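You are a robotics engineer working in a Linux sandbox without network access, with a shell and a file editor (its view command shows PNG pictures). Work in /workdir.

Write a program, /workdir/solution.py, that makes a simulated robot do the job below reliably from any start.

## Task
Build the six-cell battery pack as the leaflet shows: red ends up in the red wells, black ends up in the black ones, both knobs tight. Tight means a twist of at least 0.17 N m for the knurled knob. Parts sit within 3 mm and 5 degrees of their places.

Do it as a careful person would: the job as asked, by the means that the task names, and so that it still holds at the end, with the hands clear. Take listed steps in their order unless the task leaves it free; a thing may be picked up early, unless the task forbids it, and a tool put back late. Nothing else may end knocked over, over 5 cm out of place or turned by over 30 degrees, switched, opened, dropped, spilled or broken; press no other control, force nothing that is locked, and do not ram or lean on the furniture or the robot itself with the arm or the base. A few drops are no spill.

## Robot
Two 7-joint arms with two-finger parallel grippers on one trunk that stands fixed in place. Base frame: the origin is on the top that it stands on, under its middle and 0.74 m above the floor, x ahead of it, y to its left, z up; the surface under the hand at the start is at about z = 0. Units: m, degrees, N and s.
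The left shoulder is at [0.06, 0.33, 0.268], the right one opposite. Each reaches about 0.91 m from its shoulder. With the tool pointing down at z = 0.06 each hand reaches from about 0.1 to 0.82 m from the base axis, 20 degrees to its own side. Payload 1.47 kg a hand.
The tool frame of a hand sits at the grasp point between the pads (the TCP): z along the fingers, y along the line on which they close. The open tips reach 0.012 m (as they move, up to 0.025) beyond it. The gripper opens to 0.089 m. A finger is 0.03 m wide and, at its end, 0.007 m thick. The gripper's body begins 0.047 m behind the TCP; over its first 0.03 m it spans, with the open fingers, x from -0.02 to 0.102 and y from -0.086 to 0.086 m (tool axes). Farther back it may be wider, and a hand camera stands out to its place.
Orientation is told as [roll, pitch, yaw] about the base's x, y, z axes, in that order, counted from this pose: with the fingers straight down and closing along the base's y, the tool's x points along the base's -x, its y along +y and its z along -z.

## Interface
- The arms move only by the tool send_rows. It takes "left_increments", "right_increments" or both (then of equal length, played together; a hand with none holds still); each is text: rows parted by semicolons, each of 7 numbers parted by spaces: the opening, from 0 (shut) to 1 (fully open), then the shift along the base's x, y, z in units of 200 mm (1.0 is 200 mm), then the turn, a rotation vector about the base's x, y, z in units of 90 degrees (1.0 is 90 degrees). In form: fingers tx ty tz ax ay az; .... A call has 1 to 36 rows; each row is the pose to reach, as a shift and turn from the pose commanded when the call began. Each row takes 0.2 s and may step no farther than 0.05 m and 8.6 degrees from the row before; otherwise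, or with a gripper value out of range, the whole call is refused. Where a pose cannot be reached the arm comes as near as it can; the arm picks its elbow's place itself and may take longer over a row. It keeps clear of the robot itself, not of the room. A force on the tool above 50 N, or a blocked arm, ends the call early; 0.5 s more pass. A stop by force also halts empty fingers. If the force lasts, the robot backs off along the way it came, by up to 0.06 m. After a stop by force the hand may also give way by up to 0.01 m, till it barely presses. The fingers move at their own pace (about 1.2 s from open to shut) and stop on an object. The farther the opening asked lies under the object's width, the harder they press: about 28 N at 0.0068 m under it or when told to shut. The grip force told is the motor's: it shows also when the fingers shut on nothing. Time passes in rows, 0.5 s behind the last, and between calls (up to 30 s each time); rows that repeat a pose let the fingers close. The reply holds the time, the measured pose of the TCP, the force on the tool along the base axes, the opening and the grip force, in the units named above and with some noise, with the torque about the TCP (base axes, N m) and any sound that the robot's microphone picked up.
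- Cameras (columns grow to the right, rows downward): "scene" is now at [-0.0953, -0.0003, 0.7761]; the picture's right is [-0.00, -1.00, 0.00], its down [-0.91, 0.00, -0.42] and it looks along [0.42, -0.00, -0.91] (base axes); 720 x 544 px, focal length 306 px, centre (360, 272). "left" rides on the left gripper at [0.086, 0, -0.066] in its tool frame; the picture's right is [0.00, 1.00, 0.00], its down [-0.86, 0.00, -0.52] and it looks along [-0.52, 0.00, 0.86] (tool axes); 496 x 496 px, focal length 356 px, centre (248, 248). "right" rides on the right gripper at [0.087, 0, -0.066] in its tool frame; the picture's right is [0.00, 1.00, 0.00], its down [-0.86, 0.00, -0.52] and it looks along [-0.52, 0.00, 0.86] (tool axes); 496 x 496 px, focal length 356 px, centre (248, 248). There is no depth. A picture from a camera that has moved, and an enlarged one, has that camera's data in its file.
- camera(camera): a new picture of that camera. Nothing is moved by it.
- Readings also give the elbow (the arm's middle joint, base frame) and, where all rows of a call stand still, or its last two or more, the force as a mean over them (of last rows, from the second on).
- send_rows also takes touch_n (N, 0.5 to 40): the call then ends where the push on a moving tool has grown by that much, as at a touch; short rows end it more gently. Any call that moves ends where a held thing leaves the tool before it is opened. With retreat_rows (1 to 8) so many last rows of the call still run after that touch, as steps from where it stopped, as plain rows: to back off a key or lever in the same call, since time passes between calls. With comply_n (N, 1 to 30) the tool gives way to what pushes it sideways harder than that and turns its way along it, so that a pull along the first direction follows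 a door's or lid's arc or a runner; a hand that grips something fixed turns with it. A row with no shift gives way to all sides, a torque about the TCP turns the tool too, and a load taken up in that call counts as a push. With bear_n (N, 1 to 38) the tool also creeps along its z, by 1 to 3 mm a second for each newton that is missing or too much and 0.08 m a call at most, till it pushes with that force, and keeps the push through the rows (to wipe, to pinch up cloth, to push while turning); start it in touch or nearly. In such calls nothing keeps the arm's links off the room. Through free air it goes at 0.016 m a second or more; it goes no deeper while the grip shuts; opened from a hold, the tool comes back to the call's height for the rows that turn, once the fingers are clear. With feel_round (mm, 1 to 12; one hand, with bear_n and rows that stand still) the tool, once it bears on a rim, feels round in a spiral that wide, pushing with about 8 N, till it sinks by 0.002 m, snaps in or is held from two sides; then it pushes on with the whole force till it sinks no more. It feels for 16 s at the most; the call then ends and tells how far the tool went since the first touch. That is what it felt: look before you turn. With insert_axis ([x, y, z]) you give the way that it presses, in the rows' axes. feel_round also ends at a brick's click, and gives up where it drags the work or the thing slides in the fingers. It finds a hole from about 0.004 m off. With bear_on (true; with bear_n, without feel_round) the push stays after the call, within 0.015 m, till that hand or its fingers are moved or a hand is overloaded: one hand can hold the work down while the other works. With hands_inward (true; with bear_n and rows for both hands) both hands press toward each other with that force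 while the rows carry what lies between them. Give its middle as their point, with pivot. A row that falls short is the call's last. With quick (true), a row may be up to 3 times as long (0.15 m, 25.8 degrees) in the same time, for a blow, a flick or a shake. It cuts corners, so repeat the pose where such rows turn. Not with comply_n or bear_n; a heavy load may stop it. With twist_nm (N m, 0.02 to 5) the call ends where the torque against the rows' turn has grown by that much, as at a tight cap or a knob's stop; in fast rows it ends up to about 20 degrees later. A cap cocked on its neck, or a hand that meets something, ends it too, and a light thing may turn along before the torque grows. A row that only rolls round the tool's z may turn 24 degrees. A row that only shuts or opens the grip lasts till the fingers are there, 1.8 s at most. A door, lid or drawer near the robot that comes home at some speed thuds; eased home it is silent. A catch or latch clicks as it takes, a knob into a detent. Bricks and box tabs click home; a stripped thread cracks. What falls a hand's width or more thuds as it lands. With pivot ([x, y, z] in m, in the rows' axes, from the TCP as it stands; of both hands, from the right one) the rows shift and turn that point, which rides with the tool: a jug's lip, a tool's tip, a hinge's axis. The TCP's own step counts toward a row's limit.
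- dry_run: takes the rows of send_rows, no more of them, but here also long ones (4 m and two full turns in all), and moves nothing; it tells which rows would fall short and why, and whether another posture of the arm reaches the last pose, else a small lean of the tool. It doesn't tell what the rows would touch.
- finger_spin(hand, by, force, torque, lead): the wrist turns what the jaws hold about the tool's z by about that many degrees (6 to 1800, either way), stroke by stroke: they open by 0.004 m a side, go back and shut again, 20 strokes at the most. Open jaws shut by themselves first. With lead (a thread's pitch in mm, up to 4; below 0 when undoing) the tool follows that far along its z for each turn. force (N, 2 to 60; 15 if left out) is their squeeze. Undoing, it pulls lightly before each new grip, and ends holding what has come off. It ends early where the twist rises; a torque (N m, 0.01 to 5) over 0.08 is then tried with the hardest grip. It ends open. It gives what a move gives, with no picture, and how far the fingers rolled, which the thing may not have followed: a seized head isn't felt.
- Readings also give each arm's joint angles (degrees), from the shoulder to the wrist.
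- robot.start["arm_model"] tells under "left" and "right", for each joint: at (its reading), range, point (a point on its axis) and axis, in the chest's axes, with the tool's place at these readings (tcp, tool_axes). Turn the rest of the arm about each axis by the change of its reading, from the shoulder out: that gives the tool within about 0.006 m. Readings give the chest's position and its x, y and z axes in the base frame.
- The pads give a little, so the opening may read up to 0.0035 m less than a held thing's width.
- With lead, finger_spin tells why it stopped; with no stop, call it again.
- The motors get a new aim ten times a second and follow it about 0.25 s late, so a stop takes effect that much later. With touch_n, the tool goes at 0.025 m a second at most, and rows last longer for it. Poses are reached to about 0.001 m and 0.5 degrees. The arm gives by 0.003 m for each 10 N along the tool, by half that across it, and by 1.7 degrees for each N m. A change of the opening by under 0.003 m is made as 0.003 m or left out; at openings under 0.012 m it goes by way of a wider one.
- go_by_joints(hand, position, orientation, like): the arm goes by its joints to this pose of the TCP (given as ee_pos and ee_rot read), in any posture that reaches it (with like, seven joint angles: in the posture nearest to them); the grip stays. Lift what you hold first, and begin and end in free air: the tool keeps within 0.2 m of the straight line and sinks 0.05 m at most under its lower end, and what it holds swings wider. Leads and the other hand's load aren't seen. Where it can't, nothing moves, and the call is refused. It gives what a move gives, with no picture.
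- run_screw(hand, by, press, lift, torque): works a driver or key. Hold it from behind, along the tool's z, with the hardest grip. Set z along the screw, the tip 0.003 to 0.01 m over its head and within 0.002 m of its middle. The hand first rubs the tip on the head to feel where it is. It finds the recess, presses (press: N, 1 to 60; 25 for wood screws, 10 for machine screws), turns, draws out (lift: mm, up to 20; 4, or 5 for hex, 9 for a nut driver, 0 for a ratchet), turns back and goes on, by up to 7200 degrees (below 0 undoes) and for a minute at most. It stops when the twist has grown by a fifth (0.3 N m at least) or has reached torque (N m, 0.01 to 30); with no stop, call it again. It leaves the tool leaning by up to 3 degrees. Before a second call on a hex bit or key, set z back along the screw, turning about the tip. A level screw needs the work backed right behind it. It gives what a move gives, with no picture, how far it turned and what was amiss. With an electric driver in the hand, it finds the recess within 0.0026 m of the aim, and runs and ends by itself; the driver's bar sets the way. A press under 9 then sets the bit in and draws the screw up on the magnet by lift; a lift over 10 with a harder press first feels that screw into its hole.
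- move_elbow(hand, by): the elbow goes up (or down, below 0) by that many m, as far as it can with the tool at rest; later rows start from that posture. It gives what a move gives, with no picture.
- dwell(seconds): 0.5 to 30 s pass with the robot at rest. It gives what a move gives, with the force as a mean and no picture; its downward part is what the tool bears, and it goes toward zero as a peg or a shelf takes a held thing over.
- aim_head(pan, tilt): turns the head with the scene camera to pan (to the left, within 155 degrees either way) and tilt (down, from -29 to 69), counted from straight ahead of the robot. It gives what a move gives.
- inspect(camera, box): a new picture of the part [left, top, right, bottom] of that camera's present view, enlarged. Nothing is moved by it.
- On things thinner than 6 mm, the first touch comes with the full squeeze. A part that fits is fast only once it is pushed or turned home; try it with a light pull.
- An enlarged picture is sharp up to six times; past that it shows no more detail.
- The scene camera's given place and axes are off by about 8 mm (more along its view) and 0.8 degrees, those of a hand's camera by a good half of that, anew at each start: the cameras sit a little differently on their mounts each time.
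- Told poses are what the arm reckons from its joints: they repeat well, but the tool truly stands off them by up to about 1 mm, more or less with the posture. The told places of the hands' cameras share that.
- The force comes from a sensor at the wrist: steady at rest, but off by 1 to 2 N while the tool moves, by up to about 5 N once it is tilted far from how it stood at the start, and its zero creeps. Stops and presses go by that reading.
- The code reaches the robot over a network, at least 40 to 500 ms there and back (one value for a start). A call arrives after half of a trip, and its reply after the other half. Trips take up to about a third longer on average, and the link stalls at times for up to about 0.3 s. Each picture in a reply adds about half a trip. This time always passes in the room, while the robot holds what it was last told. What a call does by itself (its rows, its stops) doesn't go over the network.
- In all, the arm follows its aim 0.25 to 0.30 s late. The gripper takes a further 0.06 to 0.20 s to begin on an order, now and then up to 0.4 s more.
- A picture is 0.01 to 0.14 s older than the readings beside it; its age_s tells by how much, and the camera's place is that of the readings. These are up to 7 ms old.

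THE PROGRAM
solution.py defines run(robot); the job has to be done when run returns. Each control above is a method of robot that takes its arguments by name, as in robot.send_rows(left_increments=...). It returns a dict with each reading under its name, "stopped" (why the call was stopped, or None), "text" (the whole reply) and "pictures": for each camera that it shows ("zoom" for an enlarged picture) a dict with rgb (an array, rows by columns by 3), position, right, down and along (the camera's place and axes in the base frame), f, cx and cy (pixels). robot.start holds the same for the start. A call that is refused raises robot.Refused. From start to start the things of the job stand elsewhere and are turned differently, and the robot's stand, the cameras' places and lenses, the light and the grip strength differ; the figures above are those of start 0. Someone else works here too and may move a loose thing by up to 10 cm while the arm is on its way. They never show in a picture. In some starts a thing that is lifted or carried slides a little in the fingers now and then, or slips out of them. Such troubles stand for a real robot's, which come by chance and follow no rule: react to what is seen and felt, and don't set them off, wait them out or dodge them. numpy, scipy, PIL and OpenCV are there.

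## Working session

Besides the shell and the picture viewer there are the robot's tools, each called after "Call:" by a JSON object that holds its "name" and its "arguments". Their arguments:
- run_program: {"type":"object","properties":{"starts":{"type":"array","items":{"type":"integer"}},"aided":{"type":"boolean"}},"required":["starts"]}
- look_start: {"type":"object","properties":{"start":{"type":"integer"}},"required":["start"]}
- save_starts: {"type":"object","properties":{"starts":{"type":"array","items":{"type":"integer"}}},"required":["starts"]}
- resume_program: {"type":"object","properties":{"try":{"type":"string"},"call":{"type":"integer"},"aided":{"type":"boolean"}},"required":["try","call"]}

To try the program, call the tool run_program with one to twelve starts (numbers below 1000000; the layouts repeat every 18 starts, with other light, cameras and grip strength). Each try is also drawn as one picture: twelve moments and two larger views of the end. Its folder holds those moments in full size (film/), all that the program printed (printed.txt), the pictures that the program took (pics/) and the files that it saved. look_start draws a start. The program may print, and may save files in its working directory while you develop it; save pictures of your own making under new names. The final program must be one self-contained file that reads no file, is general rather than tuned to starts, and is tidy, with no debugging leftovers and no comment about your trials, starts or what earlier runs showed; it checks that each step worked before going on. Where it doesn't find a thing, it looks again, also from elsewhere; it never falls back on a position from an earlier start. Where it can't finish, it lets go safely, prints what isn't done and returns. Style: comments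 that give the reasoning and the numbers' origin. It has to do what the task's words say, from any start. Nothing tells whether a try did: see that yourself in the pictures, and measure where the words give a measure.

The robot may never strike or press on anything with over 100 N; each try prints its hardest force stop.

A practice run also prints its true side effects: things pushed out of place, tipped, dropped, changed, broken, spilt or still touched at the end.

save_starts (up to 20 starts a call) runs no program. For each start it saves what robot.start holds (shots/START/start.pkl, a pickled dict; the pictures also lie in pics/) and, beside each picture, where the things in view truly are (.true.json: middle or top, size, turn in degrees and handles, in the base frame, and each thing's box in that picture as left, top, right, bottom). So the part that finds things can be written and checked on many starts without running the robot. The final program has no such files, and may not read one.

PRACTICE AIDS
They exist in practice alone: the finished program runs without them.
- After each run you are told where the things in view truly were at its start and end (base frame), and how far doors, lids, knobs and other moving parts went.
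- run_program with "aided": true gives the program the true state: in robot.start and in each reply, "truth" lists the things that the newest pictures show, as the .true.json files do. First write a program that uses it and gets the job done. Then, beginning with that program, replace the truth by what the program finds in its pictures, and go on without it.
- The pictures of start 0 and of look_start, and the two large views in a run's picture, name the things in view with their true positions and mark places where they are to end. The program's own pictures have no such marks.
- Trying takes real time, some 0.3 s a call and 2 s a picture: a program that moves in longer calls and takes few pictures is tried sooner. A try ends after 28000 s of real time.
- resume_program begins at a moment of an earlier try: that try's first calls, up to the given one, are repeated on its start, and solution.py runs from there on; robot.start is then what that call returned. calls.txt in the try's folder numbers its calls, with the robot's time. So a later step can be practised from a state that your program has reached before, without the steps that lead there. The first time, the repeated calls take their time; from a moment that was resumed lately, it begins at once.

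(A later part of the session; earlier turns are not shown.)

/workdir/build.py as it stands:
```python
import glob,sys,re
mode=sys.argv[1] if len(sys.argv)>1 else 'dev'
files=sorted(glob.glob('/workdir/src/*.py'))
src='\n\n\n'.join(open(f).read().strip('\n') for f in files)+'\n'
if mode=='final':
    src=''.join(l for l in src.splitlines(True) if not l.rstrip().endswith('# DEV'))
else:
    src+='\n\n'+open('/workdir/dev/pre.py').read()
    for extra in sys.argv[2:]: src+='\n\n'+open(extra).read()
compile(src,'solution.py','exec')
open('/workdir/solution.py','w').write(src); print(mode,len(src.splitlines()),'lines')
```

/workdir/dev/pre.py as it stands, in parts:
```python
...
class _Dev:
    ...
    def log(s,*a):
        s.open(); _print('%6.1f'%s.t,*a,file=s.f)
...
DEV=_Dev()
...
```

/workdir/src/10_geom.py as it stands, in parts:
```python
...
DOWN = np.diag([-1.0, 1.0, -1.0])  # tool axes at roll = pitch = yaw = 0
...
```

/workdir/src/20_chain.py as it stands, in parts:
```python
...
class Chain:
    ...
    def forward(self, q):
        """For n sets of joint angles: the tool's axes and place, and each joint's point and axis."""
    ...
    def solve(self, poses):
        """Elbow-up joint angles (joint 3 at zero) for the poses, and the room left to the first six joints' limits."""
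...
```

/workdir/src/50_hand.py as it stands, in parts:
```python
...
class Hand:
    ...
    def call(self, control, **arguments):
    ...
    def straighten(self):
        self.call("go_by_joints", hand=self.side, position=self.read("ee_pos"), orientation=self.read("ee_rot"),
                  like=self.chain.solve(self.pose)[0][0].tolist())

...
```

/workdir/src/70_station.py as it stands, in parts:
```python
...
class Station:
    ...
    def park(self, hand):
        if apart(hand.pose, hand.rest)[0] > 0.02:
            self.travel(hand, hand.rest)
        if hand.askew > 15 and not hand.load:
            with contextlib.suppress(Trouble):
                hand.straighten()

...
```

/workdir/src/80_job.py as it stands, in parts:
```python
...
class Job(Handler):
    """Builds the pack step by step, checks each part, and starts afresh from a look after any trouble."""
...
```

View /tmp/v.png

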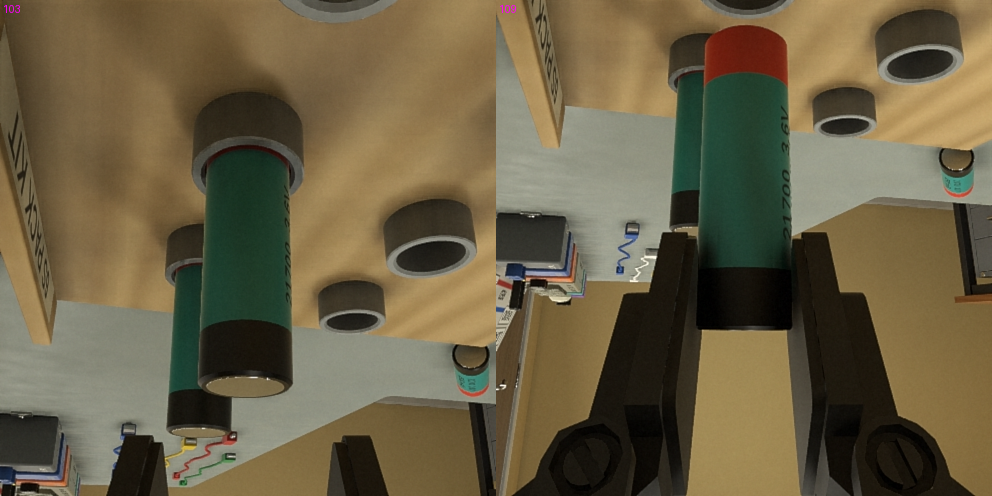

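```bash
cd /workdir; awk '$1>270 && $1<312' runs/021_start61/log.txt | cut -c1-330; echo; awk '$1>1230' runs/021_start45/log.txt | cut -c1-330; grep -h "out of reach" runs/0{17,18,20,21}_*/log.txt | sed -E 's/.*\) op.*q (\[[^]]*\]) (e[0-9.]+).*\(row [0-9]+: ([^;]*);.*/\1 \2 \3/' | uniq | head -40
```

```text
 272.1     .106 r send_rows x36  (191.3 263.1 123.9|y82.7 t121.6) op 32.8 g 0 F [0.1 0.2 0.1] M [ 2. -1.  3.] q [ -41  -42  114  126  139   42 -114] e0.47 
 273.5     .107 r send_rows x2  (189.0 293.5 118.8|y89.8 t120.0) op 32.8 g 0 F [-0.2 -0.2 -0.1] M [ 6. -3. -1.] q [ -48  -43  121  119  141   41 -120] e0.47 
 276.9     .108 r send_rows x4 {'touch_n': 5} (189.5 293.2 58.4|y89.2 t120.0) op 32.8 g 0 F [-0.2 -0.1  0.1] M [ 3. -3. -2.] q [ -56  -46  131  118  150   42 -129] e0.45 
 276.9     .109 view right
 276.9 confirm d[-0.2  1.4 -0.4] r[ 0.8  0.1 -0.2] 0.91
 278.3     .110 r send_rows x2  (187.7 294.5 56.6|y88.9 t119.3) op 32.8 g 0 F [ 0.2  0.1 -0.1] M [5. 0. 4.] q [ -56  -47  131  118  151   43 -129] e0.44 
 279.5     .111 r send_rows x2  (189.0 294.3 56.6|y88.9 t119.3) op 32.8 g 0 F [0.1 0.3 0. ] M [ 1. -1.  4.] q [ -57  -47  131  117  151   43 -129] e0.44 
 282.6     .112 r send_rows x12 {'touch_n': 3.5} (188.4 294.5 26.2|y88.9 t119.3) op 32.8 g 0 F [0.1 0.1 0.2] M [ 0. -1.  3.] q [ -61  -50  135  116  155   45 -133] e0.43 
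 284.6     .113 r send_rows x3  (188.6 294.4 26.0|y88.7 t118.8) op 20.8 g 28 F [-0.2  0.1  0. ] M [ 3. -2.  1.] q [ -61  -50  135  116  155   45 -134] e0.43 
 286.3     .114 r send_rows x5  (188.6 294.5 56.7|y88.8 t118.8) op 20.8 g 28 F [ 0.   0.  -0.9] M [ 6. -1.  2.] q [ -60  -45  134  117  152   43 -132] e0.45 
 286.3     .115 view right
 286.3 held d[-0.  -0.   0.2] r[ 0.1 -0.  -0. ] 0.84 | loose d[-0.7 -0.   1. ] r[ 0.   1.1 -0. ] 0.96
 290.0     .116 r send_rows x30  (226.0 131.8 147.2|y47.6 t144.1) op 20.8 g 29 F [ 0.3  0.3 -0.4] M [-5.  5.  3.] q [-51  -1 130 146  57  -4 -31] e0.56  right hand out of reach, approached as far as the arm can: row 12 (row 12: the arm can't take that pose from this posture; short by 0.006 m and 2.0 degrees)
 290.0 TROUBLE the right arm fell short of a pose
 293.7     .117 r send_rows x20  (272.4 -77.1 173.0|y68.9 t132.5) op 20.8 g 28 F [ 0.1  0.2 -0.6] M [-2.  0.  1.] q [ 19 -48  23 175  86  42 -96] e0.50  right hand out of reach, approached as far as the arm can: row 11 (row 11: the arm would meet the robot's body; short by 0.018 m and 2.0 degrees)
 293.7 TROUBLE the right arm fell short of a pose
 296.5     .118 r send_rows x10  (331.1 -311.9 133.2|y122.0 t119.9) op 20.8 g 28 F [-0.1  0.3 -0.6] M [ 0. -2.  2.] q [  -4    0  -29  147   44   82 -168] e0.56 
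 300.5     .119 r send_rows x5 {'touch_n': 5} (331.4 -310.0 55.6|y122.4 t119.4) op 20.8 g 28 F [-0.2  0.2 -0.5] M [-1. -3.  0.] q [ -51   15   20  147   44   69 -175] e0.54 
 301.7     .120 r send_rows x2  (331.7 -311.3 54.3|y122.4 t119.4) op 20.8 g 28 F [ 0.1  0.4 -0.6] M [-2. -1.  3.] q [ -51   16   19  146   44   69 -175] e0.54 
 305.7     .121 r send_rows x22 {'touch_n': 2.5} (331.6 -311.2 40.6|y122.4 t119.4) op 20.8 g 27 F [0.  0.2 1. ] M [-2.  2.  6.] q [ -56   19   24  146   42   66 -175] e0.53 stopped in row 17 (right hand): TOUCH
 305.7 set down at d[0.3 0.2 0.8] r[ 0.3  0.  -0. ]
 307.4     .122 r send_rows x3  (331.8 -311.1 41.0|y122.4 t119.3) op 30.7 g 0 F [0.9 0.9 1.9] M [ 9. -1. -1.] q [ -56   19   24  146   42   66 -175] e0.53 
 309.4     .123 r send_rows x6  (325.3 -312.1 69.4|y122.4 t119.4) op 30.7 g 0 F [ 0.   0.  -0.2] M [ 7. -1.  1.] q [ -57   12   24  148   43   71 -174] e0.54 

1230.2     .484 r send_rows x19  (348.0 -349.2 159.9|y0.1 t179.8) op 88.7 g 0 F [ 0.2 -1.4  0.4] M [21.  2. -1.] q [-22 -33  18 158  12  55 -14] e0.54 
1230.2     .485 view right
1230.2 examined bridge (286.2 -349.6 6.4|y-2.1 t2.5) 0.95 was (285.9 -349.6 6.0|y-2.1 t0.0)
1235.0     .486 r send_rows x15  (279.8 -730.4 300.2|y-44.8 t179.9) op 88.7 g 0 F [ 0.1 -1.   0.4] M [16.  2.  0.] q [-50  -4 -11 110  -1  74 -16] e0.56 
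1235.0 DIRECT bridge l c7.3 w47 gap6 at[-4.  0. 24.] lean+2/+0 yaw-2 -> (321 19 t0) lean+0/+0 yaw-90
1243.5     .489 l send_rows x36  (288.9 -291.5 125.4|y0.6 t177.9) op 59.3 g 0 F [ 0.9 -0.4  0.3] M [ 6. 11.  4.] q [-76 -61 118  68  50  77  48] e0.39 
1244.8     .490 l send_rows x3  (288.1 -349.3 115.6|y-2.1 t177.3) op 59.3 g 0 F [ 0.6 -0.7  0.2] M [11.  8.  3.] q [-91 -72 122  37  51  85  57] e0.33 
1249.0     .491 l send_rows x4 {'touch_n': 5} (289.5 -349.3 47.7|y-2.1 t177.3) op 59.3 g 0 F [ 0.7 -0.7  0.3] M [10. 10.  4.] q [-94 -70 143  44  34  72  59] e0.33 
1249.0     .492 view left
1249.0 confirm d[-0.8 -0.3 -0.3] r[ 0.1  0.3 -0.3] 0.98
1250.5     .493 l send_rows x2  (288.7 -350.1 46.9|y-2.5 t177.7) op 59.3 g 0 F [ 0.9 -0.8  0. ] M [11. 13.  3.] q [-95 -71 144  41  33  74  60] e0.32 
1252.7     .494 l send_rows x7 {'touch_n': 3.5} (288.2 -350.3 30.5|y-2.5 t177.7) op 59.3 g 0 F [ 0.6 -0.5  0.1] M [ 8. 10.  4.] q [-95 -73 144  41  34  72  59] e0.31 
1254.6     .495 l send_rows x3  (288.2 -350.3 30.4|y-2.5 t177.7) op 47.1 g 27 F [ 0.7 -0.5  0.3] M [8. 7. 4.] q [-95 -73 144  41  34  72  59] e0.31 
1256.2     .496 l send_rows x4  (288.7 -350.3 47.4|y-2.5 t177.7) op 47.1 g 28 F [ 0.6 -0.9 -0.3] M [12.  8.  4.] q [-95 -72 143  41  34  74  60] e0.32 
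1256.2     .497 view left
1256.2 held d[-0.3 -0.  -0.1] r[ 0.  -0.3  0. ] 0.92 | loose d[-0.2 -0.  -0.3] r[ 0.  -1.2 -0. ] 0.93
1258.4     .498 l send_rows x20  (289.1 -348.4 143.8|y-2.5 t177.6) op 47.1 g 28 F [ 0.4 -0.7 -0.2] M [10.  5.  2.] q [-102  -72  144   20   32   91   64] e0.32  left hand out of reach, approached as far as the arm can: row 5 (row 5: the arm is stretched; short by 0.01 m and 0.0 degrees)
1258.4 TROUBLE the left arm fell short of a pose
1258.4 ABORT
1258.4 END cpu 225 real 1406
[ 28  46  48  88   3  72 -98] e0.45 the arm would meet the other arm
[ 14  19  57 105  24  60 -80] e0.53 the arm would meet the other arm
[ 38  28  38 115 -88  22  89] e0.51 the arm would meet the other arm
[  33   42   40   89   10   72 -102] e0.46 the arm would meet the other arm
[ 24  16  46 105  29  62 -82] e0.54 the arm would meet the other arm
[-54 -33 135 119  64   4 -26] e0.49 the arm would meet the other arm
[ 27  45  48  90   3  72 -97] e0.45 the arm would meet the other arm
[ 14  19  57 105  25  60 -80] e0.53 the arm would meet the other arm
[ 35  28  41 116 -88  22  90] e0.51 the arm would meet the other arm
[ 39 -60  40 136  34  96 -47] e0.45 the arm would meet the robot's body
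[ 90 -86 -49 181 -89  89 104] e0.32 joint 4 at its end (1 is at the shoulder)
[-102  -72  144   20   32   91   64] e0.32 the arm is stretched
[-51  -1 130 146  57  -4 -31] e0.56 the arm can't take that pose from this posture
[ 19 -48  23 175  86  42 -96] e0.50 the arm would meet the robot's body
[ -42  -60  110  160  175   39 -105] e0.40 the arm would meet the robot's body
[ -14  -85  111  167  151   24 -175] e0.28 the arm would meet the robot's body
```

```bash
cd /workdir; grep -E "survey|examined|TROUBLE|rummage|DONE|mount|head|kit" runs/021_start45/log.txt | cut -c1-400 | head -50
```

```text
  20.7 kit (310.6 45.7 48.8|y-89.8 t3.5) (310.0 45.8 50.2|y-89.8 t0.7) 0.9942196531791907
  64.8 mount left [-0.7  0.5  9.8] [-0.2  0.2  0.1] (321.1 19.7 37.9|y-90.0 t0.3) 0.9411764705882353
 111.2 mount right [2.7 0.5 6.7] [0.  0.4 0.2] (319.2 19.7 37.9|y-90.1 t0.2) 0.9369085173501577
 111.2 head (314.0 21.3 42.9|y-89.8 t0.7) 0.6516464471403813
 111.2 survey gr(405.3 -106.1 19.5|y89.9 t0.0) ce(407.3 287.3 47.0|y1.9 t180.0) ce(407.2 226.6 47.1|y-0.4 t180.0) ce(336.8 191.2 47.5|y-0.9 t180.0) ce(256.1 121.7 47.4|y0.6 t0.0) ce(447.2 44.8 47.2|y0.1 t0.0) br(328.7 -214.4 18.1|y148.6 t0.0) kn(224.6 -18.4 12.4|y102.9 t90.1) ce(450.3 319.5 46.9|y-1.7 t0.0)
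 133.6 examined cell (256.1 95.8 47.5|y-6.5 t0.0) 0.77 was (256.1 121.7 47.4|y0.6 t0.0)
 175.5 DONE the cell in well 1 (-24.9 -12.4 13.2|y-45.1 t0.5)
 184.9 examined cell (449.0 292.1 46.9|y-1.7 t0.0) 0.72 was (450.3 319.5 46.9|y-1.7 t0.0)
 222.0 DONE the cell in well 4 (0.2 12.4 13.9|y90.0 t0.3)
 249.0 examined cell (447.0 19.9 47.2|y3.6 t0.0) 0.75 was (447.2 44.8 47.2|y0.1 t0.0)
 283.5 DONE the cell in well 5 (24.9 -12.4 13.0|y105.1 t0.4)
 298.9 survey gr(405.3 -106.1 19.5|y89.9 t0.0) ce(407.2 226.6 47.1|y-0.1 t180.0) ce(336.8 191.2 47.5|y0.2 t180.0) br(328.7 -214.4 18.1|y148.6 t0.0) kn(221.3 -19.8 12.6|y128.5 t88.2) ce(312.0 70.5 47.2|y0.9 t0.0)
 321.6 TROUBLE the cell is not where it was seen
 327.8 survey gr(405.3 -106.1 19.5|y90.0 t0.0) ce(407.3 287.3 47.1|y3.9 t180.0) ce(407.2 226.6 47.1|y-0.9 t180.0) ce(336.8 191.2 47.5|y-1.2 t180.0) br(328.7 -214.4 18.1|y148.7 t0.0) kn(220.0 -20.1 12.3|y115.1 t86.7)
 347.1 TROUBLE the cell is not where it was seen
 352.3 survey gr(405.3 -106.1 19.5|y89.9 t0.0) ce(407.3 287.3 47.1|y4.2 t180.0) ce(336.8 191.3 47.5|y0.3 t180.0) br(328.7 -214.4 18.1|y148.6 t0.0) kn(224.2 -18.5 12.4|y102.5 t88.3)
 373.0 examined cell (406.2 260.3 47.3|y-3.6 t180.0) 0.85 was (407.3 287.3 47.1|y4.2 t180.0)
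 407.8 DONE the cell in well 2 (-25.1 12.4 13.4|y-45.0 t179.4)
 415.9 TROUBLE the cell is not where it was seen
 421.3 survey gr(405.3 -106.1 19.5|y90.0 t0.0) ce(311.4 19.7 47.0|y-0.2 t0.0) br(328.7 -214.4 18.1|y148.6 t0.0) kn(219.9 -20.1 12.3|y114.4 t86.8)
 443.9 TROUBLE the cell is not where it was seen
 452.3 survey gr(405.3 -106.1 19.5|y89.9 t0.0) br(328.7 -214.4 18.1|y148.7 t0.0) kn(219.9 -20.1 12.4|y114.3 t86.7)
 452.3 survey gr(405.3 -106.1 19.5|y89.9 t0.0) br(328.7 -214.4 18.1|y148.6 t0.0) kn(219.8 -20.1 12.4|y114.1 t86.3)
 491.8 rummage cell [311.4  19.7  47. ] None
 502.9 rummage cell [336.8 191.3  47.5] ('(406.2 199.6 46.8|y3.5 t180.0)', '0.84')
 513.3 examined cell (406.1 200.1 46.9|y0.1 t180.0) 0.87 was (406.2 199.6 46.8|y3.5 t180.0)
 546.0 DONE the cell in well 3 (-0.0 -12.4 13.2|y-15.1 t179.7)
 554.3 survey gr(405.3 -106.1 19.5|y90.0 t0.0) br(328.7 -214.4 18.1|y148.6 t0.0) kn(220.0 -20.1 12.3|y114.4 t87.1)
 591.6 rummage cell [311.4  19.7  47. ] None
 602.7 rummage cell [336.8 191.3  47.5] ('(336.0 164.9 46.5|y-1.8 t180.0)', '0.78')
 614.4 examined cell (336.1 165.0 47.0|y0.9 t180.0) 0.85 was (336.0 164.9 46.5|y-1.8 t180.0)
 634.8 TROUBLE the left arm was stopped: stopped in row 4 (left hand): the held thing left the tool; the commanded pose is now the measured one
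 664.6 rummage cell [335.9 164.4 117.9] ('(335.6 164.5 46.7|y7.5 t180.0)', '0.86')
 672.0 survey gr(405.3 -106.2 19.5|y89.9 t0.0) br(328.7 -214.4 18.1|y148.7 t0.0) kn(220.1 -20.1 12.3|y114.7 t87.1) ce(335.6 164.5 46.7|y7.5 t180.0)
 694.6 examined cell (335.7 164.5 47.3|y11.2 t180.0) 0.86 was (335.6 164.5 46.7|y7.5 t180.0)
 736.5 DONE the cell in well 6 (24.8 12.2 13.6|y-45.1 t179.5)
 771.0 survey gr(405.3 -106.2 19.5|y89.9 t0.0) br(328.7 -214.4 18.1|y148.6 t0.0) kn(220.0 -20.1 12.3|y114.5 t86.7)
 791.2 examined grid (406.0 -129.9 18.7|y89.9 t0.0) 0.99 was (405.3 -106.2 19.5|y89.9 t0.0)
 832.8 DONE the grid (-0.3 0.1 44.3|y180.0 t0.1)
 860.4 survey br(328.7 -214.4 18.1|y148.7 t0.0) kn(219.9 -20.1 12.4|y114.2 t86.4)
 883.0 examined bridge (329.2 -237.1 18.2|y148.5 t0.0) 0.85 was (328.7 -214.4 18.1|y148.7 t0.0)
 912.0 DONE bridge 1 (-25.7 -0.5 54.8|y-0.4 t0.7)
 918.8 survey br(314.8 69.3 105.2|y90.0 t0.0) kn(219.9 -20.0 12.3|y115.5 t86.4)
 939.1 TROUBLE the bridge is not where it was seen
 945.8 survey br(361.2 78.4 28.1|y-94.6 t29.8) kn(221.6 -19.8 12.6|y129.7 t88.5)
 972.0 TROUBLE the bridge is not where it was seen
 978.0 survey kn(219.9 -20.1 12.4|y114.2 t86.6)
 978.0 survey kn(219.9 -20.0 12.4|y113.4 t86.9)
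1028.3 rummage bridge [361.2  78.4  28.1] None
1064.5 rummage bridge [314.8  69.3 105.2] None
```

```bash
cd /workdir; cat src/45_calib.py; grep -h " head \| kit " runs/02[01]_*/log.txt | cut -c1-120 | paste - - | awk '{print}' | cut -c1-200; cat > dev/run_elbow.py <<'EOF'
def _run(robot):
    job=Job(robot); L,R=job.hands
    for h in job.hands: job.park(h)
    def to(h,q,dz):
        Rm,p,_,_=h.chain.forward(np.array([q],float)); 
        e=Rotation.from_matrix(Rm[0]@DOWN).as_euler('xyz',degrees=True)
        try: h.call('go_by_joints',hand=h.side,position=(p[0]+[0,0,dz]).tolist(),orientation=e.tolist(),like=[float(v) for v in q])
        except Trouble as t: DEV.log('REFUSED',t)
    def el(h,by):
        try: r=h.call('move_elbow',hand=h.side,by=by); DEV.log('text',r['text'][:200].replace('\n',' | '))
        except Trouble as t: DEV.log('REFUSED',t)
    for h,q,dz in ((R,[-48,-7,70,150,30,29,102],0.12),(R,[-27,-55,87,163,154,30,-98],0.05),(R,[-14,-85,111,167,151,24,-175],0.04),(R,[-51,-1,130,146,57,-4,-31],0.03),(R,[-48,-43,121,119,141,41,-120],0.06),(L,[-102,-72,144,25,32,91,64],0.02)):
        DEV.log('CASE',q)
        to(h,q,dz); DEV.log('nominal',h.chain.solve(h.pose))
        el(h,0.3); el(h,0.3)
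        try: h.straighten()
        except Trouble as t: DEV.log('REFUSED',t)
        try: h.call('go_by_joints',hand=h.side,position=h.rest[:3,3].tolist(),orientation=Rotation.from_matrix(h.rest[:3,:3]@DOWN).as_euler('xyz',degrees=True).tolist(),like=h.chain.solve(h.rest)[0][0].tolist())
        except Trouble as t: DEV.log('REFUSED',t)
EOF
python3 build.py dev dev/run_elbow.py
```

```text
# ---------------------------------------------------------------- finding the kit, truing the cameras

LEVEL = (0.02, 0.02, 0.02, 0.3, 0.3, 10)  # for fit(): a thing known to lie level


def find_board(view):
    """The kit's axes, roughly: the board is the one wooden rectangle of its size on the table."""
    step = 4 * MM
    xs, ys = np.arange(0.06, 0.66, step), np.arange(-0.7, 0.7, step)
    level = np.stack(np.meshgrid(xs, ys, [BOARD], indexing="ij"), -1)[:, :, 0]
    uv = view.project(level)
    colours = view.colours(uv)
    warm = _chroma(0, 2)(colours)
    wood = ((warm > np.median(warm) + 0.09) & view.inside(uv)).astype(np.float32) - 0.4
    best = (0.45, None)
    for yaw in range(-40, 41, 2):
        corners = slab(0.31, 0.12, [0])[[0, 1, 3, 2], :2] @ turn(Z, yaw - 90)[:2, :2].T / step
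        half = np.ceil(np.abs(corners).max(0)).astype(int)
        stamp = cv2.fillConvexPoly(np.zeros(2 * half + 1, np.float32), (corners + half)[:, ::-1].astype(np.int32), 1)
        match = cv2.filter2D(wood, -1, stamp, borderType=cv2.BORDER_CONSTANT) / (0.6 * stamp.sum())
        if match.max() > best[0]:
            middle = level[np.unravel_index(match.argmax(), match.shape)]
            best = (match.max(), pose(turn(Z, yaw - 90), middle) @ pose(None, (0, -0.03, DECK - BOARD)))
    if best[1] is None:
        return None
    T, score = fit(BOARD_SHAPE + CARRIER, best[1], [view], (20, 14, 9, 6, 4), (0.03, 0.03, 0.03, 2, 2, 5), 3)
    return T if score > 0.4 else None


def levelled(T, z):
    return pose(turn(Z, heading(T[:3, 0])), (*T[:2, 3], z))


def true_camera(mount, carrier, finger_views, carrier_views, reaches):
    """Fits a hand camera's mount, and the carrier's pose with it; returns both and a score.

    The fingers fix the camera's place on the hand; the carrier, seen from several sides, fixes its aim.
    """
    spread = np.array([5 * MM, 5 * MM, 8 * MM, *np.radians([0.5] * 3), 0.02, 0.02, 0.02, *np.radians([0.15, 0.15, 5])])
    start, score = carrier, 0.0
    for reach in reaches:
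        sets = []
        for view, shape in finger_views + [(view, CARRIER) for view in carrier_views]:
            view.pose = view.told @ mount
            T = carrier if shape is CARRIER else view.tool
            scale = view.per_mm(T[:3, 3])
            sets.append((view, shape is CARRIER, scale, edges(shape, T, view, max(2.5, reach * scale))))
        for tight in (0.7, 0.4, 0.25):
            off = np.concatenate([mount[:3, 3], rotvec(mount[:3, :3]), carrier[:3, 3] - start[:3, 3],
                                  rotvec(carrier[:3, :3] @ start[:3, :3].T)])
            H, g, hits = np.diag(1 / spread ** 2), -off / spread ** 2, []
            for view, of_carrier, scale, (points, normals, found, weight) in sets:
                view.pose = view.told @ mount
                world = apply(carrier if of_carrier else view.tool, points)
                miss = ((found - view.project(world)) * normals).sum(1)
                slope, axes = slopes(view, world, normals), view.told[:3, :3]
                J = np.hstack([-slope @ axes, -np.cross(world - view.eye, slope) @ axes,
                               slope * of_carrier, np.cross(world - carrier[:3, 3], slope) * of_carrier])
                noise = max(1.0, tight * reach * scale)
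                w = weight * robust(miss, 1.5 * noise) / ((4 if of_carrier else 2) * noise) ** 2
                H, g = H + (J.T * w) @ J, g + J.T @ (w * miss)
                hits.append(((weight > 0) & (np.abs(miss) < 1.5)).sum() / max(len(miss), 1))
            step = np.linalg.solve(H, g)
            mount, carrier, score = nudged(mount, step[:6]), nudged(carrier, step[6:]), min(hits)
    return mount, carrier, score


def find_carrier(view, near, steps=1):
    """The carrier's pose near a guess. Starts half a well apart, so many each way, keep the fit off the wrong well."""
    shifts = itertools.product(np.arange(-steps, steps + 1) * PITCH / 2, repeat=2)
    fits = [fit(CARRIER, near @ pose(None, (*s, 0)), [view], (8, 5, 3, 1.5), (0.02, 0.02, 0.02, 1, 1, 5), 9)
            for s in shifts]
    return max(fits, key=lambda f: f[1])


def white_of(view, carrier):
    """The camera's colour cast, from the bare corners of the carrier's top face."""
    corners = np.array(list(itertools.product((-50, -45, 45, 50), (-20, -15, 15, 20), [0]))) * MM
    return np.median(hues(view.colours(view.project(apply(carrier, corners)))), 0)[:2]


def red_wells(view, carrier):
    """Which wells have a red ring: those whose red over green lies above the mean of all six."""
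    rings = np.array([ring(11.8 * MM, 0, well) for well in WELLS])
    redness = np.median(hues(view.colours(view.project(apply(carrier, rings))))[..., 0], 1)
    return redness > redness.mean()
  20.6 kit (259.4 -30.5 18.2|y-89.7 t0.2) (258.6 -30.5 19.3|y-89.6 t0.6) 0.9712643678160919	 114.9 head (259.6 -30.6 17.5|y-89.6 t0.6) 0.9211908931698775
  20.9 kit (328.3 27.4 32.3|y-90.0 t2.7) (327.7 27.5 34.3|y-89.9 t0.3) 0.9869281045751634	 112.3 head (329.3 27.7 31.7|y-89.9 t0.6) 0.9119718309859155
  20.6 kit (268.2 -30.1 41.0|y-90.0 t2.7) (267.1 -29.9 44.0|y-89.9 t0.2) 0.99375	 108.7 head (268.1 -30.0 42.1|y-89.9 t0.4) 0.8850174216027874
  20.0 kit (271.1 20.0 52.9|y-90.0 t2.7) (270.3 20.0 55.1|y-90.0 t0.2) 0.9760479041916168	 108.6 head (271.2 20.1 53.3|y-90.0 t1.0) 0.9061433447098977
  20.2 kit (272.1 -23.2 40.4|y-90.6 t1.3) (271.2 -23.2 41.7|y-90.7 t0.2) 0.9875776397515528	 112.4 head (272.5 -23.4 39.4|y-90.5 t0.6) 0.888695652173913
  20.6 kit (310.6 45.7 48.8|y-89.8 t3.5) (310.0 45.8 50.4|y-89.8 t0.7) 0.9883040935672515	  20.2 kit (319.8 34.5 29.1|y-90.3 t2.7) (318.8 34.5 31.1|y-90.3 t0.2) 0.9883720930232558
 110.0 head (320.1 34.6 29.0|y-90.2 t0.4) 0.9103690685413005	  20.7 kit (313.8 -18.7 27.3|y-89.6 t3.7) (313.0 -18.6 28.9|y-89.7 t0.6) 0.9883720930232558
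 111.1 head (314.0 -18.6 27.2|y-89.6 t0.9) 0.8986013986013986	  20.2 kit (315.1 -21.8 48.5|y-89.8 t0.8) (314.0 -21.6 49.8|y-89.7 t0.1) 0.9709302325581395
 112.7 head (315.2 -21.7 47.9|y-89.8 t0.2) 0.9026086956521739	  21.2 kit (327.6 18.2 27.5|y-89.9 t2.7) (326.0 18.6 30.7|y-89.7 t0.3) 0.9935483870967742
 109.2 head (327.4 18.6 28.4|y-89.8 t0.8) 0.829225352112676	  21.4 kit (276.0 -31.7 28.1|y-90.1 t0.6) (274.6 -31.6 30.1|y-90.1 t0.2) 0.9942528735632183
 116.2 head (275.9 -31.7 27.9|y-90.1 t0.1) 0.8548951048951049	  20.2 kit (319.8 23.5 33.6|y-90.4 t3.6) (319.6 23.6 34.6|y-90.2 t0.5) 0.9807692307692307
 109.8 head (320.3 23.7 33.6|y-90.3 t0.6) 0.9098939929328622	  20.5 kit (259.4 -30.5 18.3|y-89.7 t0.2) (258.6 -30.5 19.3|y-89.6 t0.6) 0.9712643678160919
 114.3 head (259.6 -30.6 17.5|y-89.6 t0.6) 0.9194395796847635	  20.9 kit (328.3 27.4 32.3|y-90.0 t2.7) (327.7 27.5 34.3|y-89.9 t0.3) 0.9803921568627451
 107.7 head (329.3 27.7 31.7|y-89.9 t0.6) 0.9066901408450704	  19.9 kit (271.1 20.0 52.8|y-90.0 t2.7) (270.3 20.0 55.1|y-90.0 t0.2) 0.9760479041916168
 109.0 head (271.2 20.1 53.3|y-90.0 t1.0) 0.9027303754266212	  20.4 kit (272.1 -23.2 40.4|y-90.6 t1.3) (271.2 -23.2 41.7|y-90.7 t0.2) 0.9875776397515528
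 112.9 head (272.5 -23.4 39.4|y-90.5 t0.6) 0.9008695652173913	  20.7 kit (310.6 45.7 48.8|y-89.8 t3.5) (310.0 45.8 50.2|y-89.8 t0.7) 0.9942196531791907
 111.2 head (314.0 21.3 42.9|y-89.8 t0.7) 0.6516464471403813	  20.9 kit (260.3 10.4 40.5|y-90.5 t0.6) (259.9 10.8 41.0|y-90.4 t0.7) 0.9877300613496932
 118.1 head (260.6 10.8 39.8|y-90.6 t0.6) 0.8987993138936535	  21.4 kit (276.0 -31.7 28.1|y-90.1 t0.6) (274.6 -31.6 30.1|y-90.1 t0.2) 0.9942528735632183
 113.6 head (275.9 -31.7 27.8|y-90.1 t0.1) 0.8581436077057794	  20.6 kit (335.3 13.7 47.2|y-90.9 t2.1) (334.3 13.7 49.2|y-90.8 t0.6) 0.9940476190476191
 115.1 head (310.3 14.2 47.2|y-91.3 t1.0) 0.3373702422145329	  20.3 kit (317.8 5.8 22.4|y-89.9 t3.7) (316.9 6.0 24.2|y-89.8 t0.7) 0.9941520467836257
 110.7 head (317.9 6.0 22.5|y-89.9 t0.9) 0.9190140845070423	  20.4 kit (328.9 -14.9 31.9|y-89.6 t1.9) (327.2 -14.8 34.1|y-89.9 t0.7) 0.9941520467836257
 110.8 head (328.8 -14.8 31.5|y-89.6 t1.5) 0.8664323374340949	  21.6 kit (315.5 -25.3 39.0|y-90.3 t0.2) (314.0 -25.3 41.2|y-90.3 t0.5) 0.9941860465116279
 115.7 head (315.3 -25.3 39.3|y-90.2 t0.5) 0.9125874125874126	  22.2 kit (312.0 13.1 50.7|y-90.0 t2.5) (310.8 13.2 53.2|y-89.8 t0.3) 0.9879518072289156
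 120.2 head (312.2 13.3 51.0|y-89.9 t0.8) 0.8864027538726333	
dev 2309 lines
```

Call:
{"name": "run_program", "arguments": {"starts": [0], "aided": true}}

```text
start 0: the program ran to its end; ended at 51 s after 35 calls; force stops 0; side effects: none; picture: runs/022_start0/film.png
truly, at the start (base frame, m): round cell middle [0.143, 0.077, 0.01], turned -93.0 degrees; round cell middle [0.138, 0.167, 0.011], turned -92.0 degrees; round cell middle [0.285, 0.165, 0.047], turned 10.0 degrees; round cell middle [0.355, 0.26, 0.047], turned 60.0 degrees; round cell middle [0.355, 0.2, 0.047], turned 110.0 degrees; round cell middle [0.379, 0.112, 0.047], turned -93.0 degrees; cell grid middle [0.371, 0.0, 0.019], turned -86.0 degrees; contact bridge middle [0.267, -0.296, 0.016], turned 17.0 degrees; contact bridge middle [0.177, -0.078, 0.016], turned -52.0 degrees; contact bridge middle [0.385, -0.252, 0.018], turned -160.0 degrees; pack cover middle [0.25, -0.13, 0.025], turned -90.0 degrees; knurled knob middle [0.255, 0.29, 0.019], turned 110.0 degrees; blue plug middle [0.362, 0.698, 0.008], turned -180.0 degrees; red plug middle [0.242, 0.709, 0.007], turned -180.0 degrees; yellow plug middle [0.282, 0.77, 0.006], turned -180.0 degrees; pack leaflet middle [0.552, 0.001, 0.133], turned -92.0 degrees
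truly, at the end (base frame, m): round cell middle [0.143, 0.077, 0.01], turned -93.0 degrees; round cell middle [0.138, 0.167, 0.011], turned -92.0 degrees; round cell middle [0.285, 0.165, 0.047], turned 10.0 degrees; round cell middle [0.355, 0.26, 0.047], turned 60.0 degrees; round cell middle [0.355, 0.2, 0.047], turned 110.0 degrees; round cell middle [0.379, 0.112, 0.047], turned -93.0 degrees; cell grid middle [0.371, 0.0, 0.019], turned -86.0 degrees; contact bridge middle [0.267, -0.296, 0.016], turned 17.0 degrees; contact bridge middle [0.177, -0.078, 0.016], turned -52.0 degrees; contact bridge middle [0.385, -0.252, 0.018], turned -160.0 degrees; pack cover middle [0.25, -0.13, 0.025], turned -90.0 degrees; knurled knob middle [0.255, 0.29, 0.019], turned 110.0 degrees; motor jig middle [0.28, -0.75, 0.043], turned -90.0 degrees; yellow plug middle [0.282, 0.77, 0.006], turned -180.0 degrees; red plug middle [0.242, 0.709, 0.007], turned -180.0 degrees; ball bearing middle [0.245, -0.61, 0.023], turned -90.0 degrees
```

```bash
cd /workdir; sed -E "s/\{'hand'.*\]\} /{..} /; s/op [0-9.]+ g [0-9]+ F \[[^]]*\] M \[[^]]*\]//" runs/022_start0/log.txt | grep -v " text " | cut -c1-260; grep " text " runs/022_start0/log.txt | head -2
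```

```text
   5.4     .1 l send_rows x24  (279.7 730.1 299.8|y45.0 t179.9)  q [-25  -5 -35 110  -3  75 -14] e0.56 
   6.9     .2 l go_by_joints x1 {..} (279.6 729.8 300.0|y45.0 t180.0)  q [-56  -4  -5 110   0  74 -16] e0.56 
  12.3     .3 r send_rows x24  (305.5 -563.2 300.9|y16.3 t179.5)  q [ -5 -32 -30 130 -16  79 -44] e0.54 
  14.8     .4 r send_rows x10  (278.9 -730.3 299.9|y-44.9 t179.6)  q [-17  -6 -42 110  -4  75 -13] e0.56 
  16.5     .5 r go_by_joints x1 {..} (278.8 -729.8 299.7|y-44.9 t179.7)  q [-59  -4  -2 110   0  74 -16] e0.56 
  16.5 CASE [-48, -7, 70, 150, 30, 29, 102]
  19.6     .6 r go_by_joints x1 {..} (416.7 -180.9 195.5|y-105.5 t170.2)  q [-26 -25  42 142  30  56 102] e0.55 
  19.6 nominal (array([[ 19. , -18.1,   0. , 142.7,  10.3,  49.8, 118.3]]), array([38.3]))
  20.6     .7 r move_elbow x1 {'hand': 'right', 'by': 0.3} (417.0 -181.2 195.6|y-105.5 t170.1)  q [-16 -22  33 142  25  53 107] e0.56  right hand out of reach, approached as far as the arm can: row 1
  21.8     .8 r move_elbow x1 {'hand': 'right', 'by': 0.3} (416.9 -181.3 195.6|y-105.5 t170.2)  q [  4 -19  14 143  16  51 114] e0.56  right hand out of reach, approached as far as the arm can: row 1
  22.9     .9 r go_by_joints x1 {..} (417.0 -181.3 195.5|y-105.5 t170.2)  q [ 16 -18   3 143  12  50 117] e0.56 
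  26.4     .10 r go_by_joints x1 {..} (280.2 -729.3 300.5|y-45.1 t179.8)  q [-54  -4  -6 110  -1  75 -16] e0.56 
  26.4 CASE [-27, -55, 87, 163, 154, 30, -98]
  26.4 REFUSED go_by_joints was refused: it found no way there; nothing moved
  26.4 nominal (array([[-61.1,  -4.4,   0. , 109.9,  -0.1,  74.6, -15.9]]), array([71.1]))
  27.4     .11 r move_elbow x1 {'hand': 'right', 'by': 0.3} (280.5 -729.2 299.8|y-45.2 t179.7)  q [-54  -4  -6 110  -1  74 -16] e0.56  right hand out of reach, approached as far as the arm can: row 1
  28.3     .12 r move_elbow x1 {'hand': 'right', 'by': 0.3} (280.5 -729.2 299.8|y-45.1 t179.7)  q [-54  -4  -6 110  -1  74 -16] e0.56  right hand out of reach, approached as far as the arm can: row 1
  29.1     .13 r go_by_joints x1 {..} (280.5 -729.2 299.9|y-45.2 t179.8)  q [-54  -4  -6 110  -1  74 -16] e0.56 
  29.9     .14 r go_by_joints x1 {..} (280.5 -729.2 299.9|y-45.1 t179.7)  q [-54  -4  -6 110  -1  74 -16] e0.56 
  29.9 CASE [-14, -85, 111, 167, 151, 24, -175]
  29.9 REFUSED go_by_joints was refused: it found no way there; nothing moved
  29.9 nominal (array([[-61. ,  -4.3,   0. , 109.9,  -0.2,  74.7, -15.8]]), array([71.1]))
  30.8     .15 r move_elbow x1 {'hand': 'right', 'by': 0.3} (280.6 -729.2 299.9|y-45.1 t179.8)  q [-54  -4  -6 110  -1  74 -16] e0.56  right hand out of reach, approached as far as the arm can: row 1
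  31.7     .16 r move_elbow x1 {'hand': 'right', 'by': 0.3} (280.5 -729.2 299.8|y-45.2 t179.7)  q [-54  -4  -6 110  -1  74 -16] e0.56  right hand out of reach, approached as far as the arm can: row 1
  32.5     .17 r go_by_joints x1 {..} (280.6 -729.2 299.9|y-45.1 t179.7)  q [-54  -4  -6 110  -1  74 -16] e0.56 
  33.3     .18 r go_by_joints x1 {..} (280.5 -729.2 299.9|y-45.2 t179.8)  q [-54  -4  -6 110  -1  74 -16] e0.56 
  33.3 CASE [-51, -1, 130, 146, 57, -4, -31]
  36.0     .19 r go_by_joints x1 {..} (229.9 130.9 174.5|y47.8 t144.0)  q [ -7 -27  81 142  81  21 -43] e0.53 
  36.0 nominal (array([[ 72.2,  -5.5,   0. , 149.9,  15.6,  -0.4,   4.5]]), array([31.1]))
  37.1     .20 r move_elbow x1 {'hand': 'right', 'by': 0.3} (230.4 130.8 174.6|y47.8 t144.1)  q [  4 -13  73 144  65   8 -34] e0.56  right hand out of reach, approached as far as the arm can: row 1
  38.2     .21 r move_elbow x1 {'hand': 'right', 'by': 0.3} (230.5 130.4 174.7|y47.8 t144.1)  q [ 18  -8  59 146  53   4 -25] e0.56  right hand out of reach, approached as far as the arm can: row 1
  40.1     .22 r go_by_joints x1 {..} (230.0 130.7 174.0|y48.0 t143.9)  q [ 71  -6   2 150  18  -1   2] e0.57 
  43.6     .23 r go_by_joints x1 {..} (279.9 -729.3 300.0|y-44.9 t179.7)  q [-55  -4  -6 110   0  75 -16] e0.56 
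  43.6 CASE [-48, -43, 121, 119, 141, 41, -120]
  43.6 REFUSED go_by_joints was refused: it found no way there; nothing moved
  43.6 nominal (array([[-61.2,  -4.4,   0. , 109.9,  -0.1,  74.7, -16.2]]), array([71.1]))
  44.5     .24 r move_elbow x1 {'hand': 'right', 'by': 0.3} (280.4 -729.0 299.8|y-44.8 t179.7)  q [-55  -4  -6 110   0  75 -16] e0.56  right hand out of reach, approached as far as the arm can: row 1
  45.4     .25 r move_elbow x1 {'hand': 'right', 'by': 0.3} (280.4 -729.0 299.8|y-44.8 t179.7)  q [-55  -4  -6 110   0  75 -16] e0.56  right hand out of reach, approached as far as the arm can: row 1
  46.2     .26 r go_by_joints x1 {..} (280.4 -729.0 299.8|y-44.8 t179.7)  q [-55  -4  -6 110   0  75 -16] e0.56 
  47.0     .27 r go_by_joints x1 {..} (280.4 -729.0 299.8|y-44.8 t179.7)  q [-55  -4  -6 110   0  75 -16] e0.56 
  47.0 CASE [-102, -72, 144, 25, 32, 91, 64]
  47.0 REFUSED go_by_joints was refused: it found no way there; nothing moved
  47.0 nominal (array([[-61.2,  -4.5,   0. , 110.1,  -0. ,  74.4, -16. ]]), array([70.9]))
  48.0     .28 l move_elbow x1 {'hand': 'left', 'by': 0.3} (279.6 729.8 300.0|y45.1 t180.0)  q [-56  -4  -5 110   0  74 -16] e0.56  left hand out of reach, approached as far as the arm can: row 1
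  48.9     .29 l move_elbow x1 {'hand': 'left', 'by': 0.3} (279.6 729.8 300.0|y45.1 t180.0)  q [-56  -4  -5 110   0  74 -16] e0.56  left hand out of reach, approached as far as the arm can: row 1
  49.6     .30 l go_by_joints x1 {..} (279.6 729.8 300.0|y45.1 t180.0)  q [-56  -4  -5 110   0  74 -16] e0.56 
  50.4     .31 l go_by_joints x1 {..} (279.6 729.8 300.0|y45.1 t180.0)  q [-56  -4  -5 110   0  74 -16] e0.56 
  50.4 END cpu 0 real 26
  20.6 text time: 20.6 | left_ee_pos: [0.2798, 0.7303, 0.3002] | left_ee_rot: [0.0, 0.0, -134.8] | left_ft_force: [0.0, 0.1, 0.1] | left_moment: [-0.01, 0.0, 0.0] | left_opening: 0.0887 | left_grasp_force: 0.1 | left_joint ang
  21.8 text time: 21.8 | left_ee_pos: [0.2798, 0.7303, 0.3002] | left_ee_rot: [0.0, 0.0, -134.8] | left_ft_force: [0.0, 0.1, -0.1] | left_moment: [-0.01, 0.0, 0.0] | left_opening: 0.0887 | left_grasp_force: 0.1 | left_joint an
```

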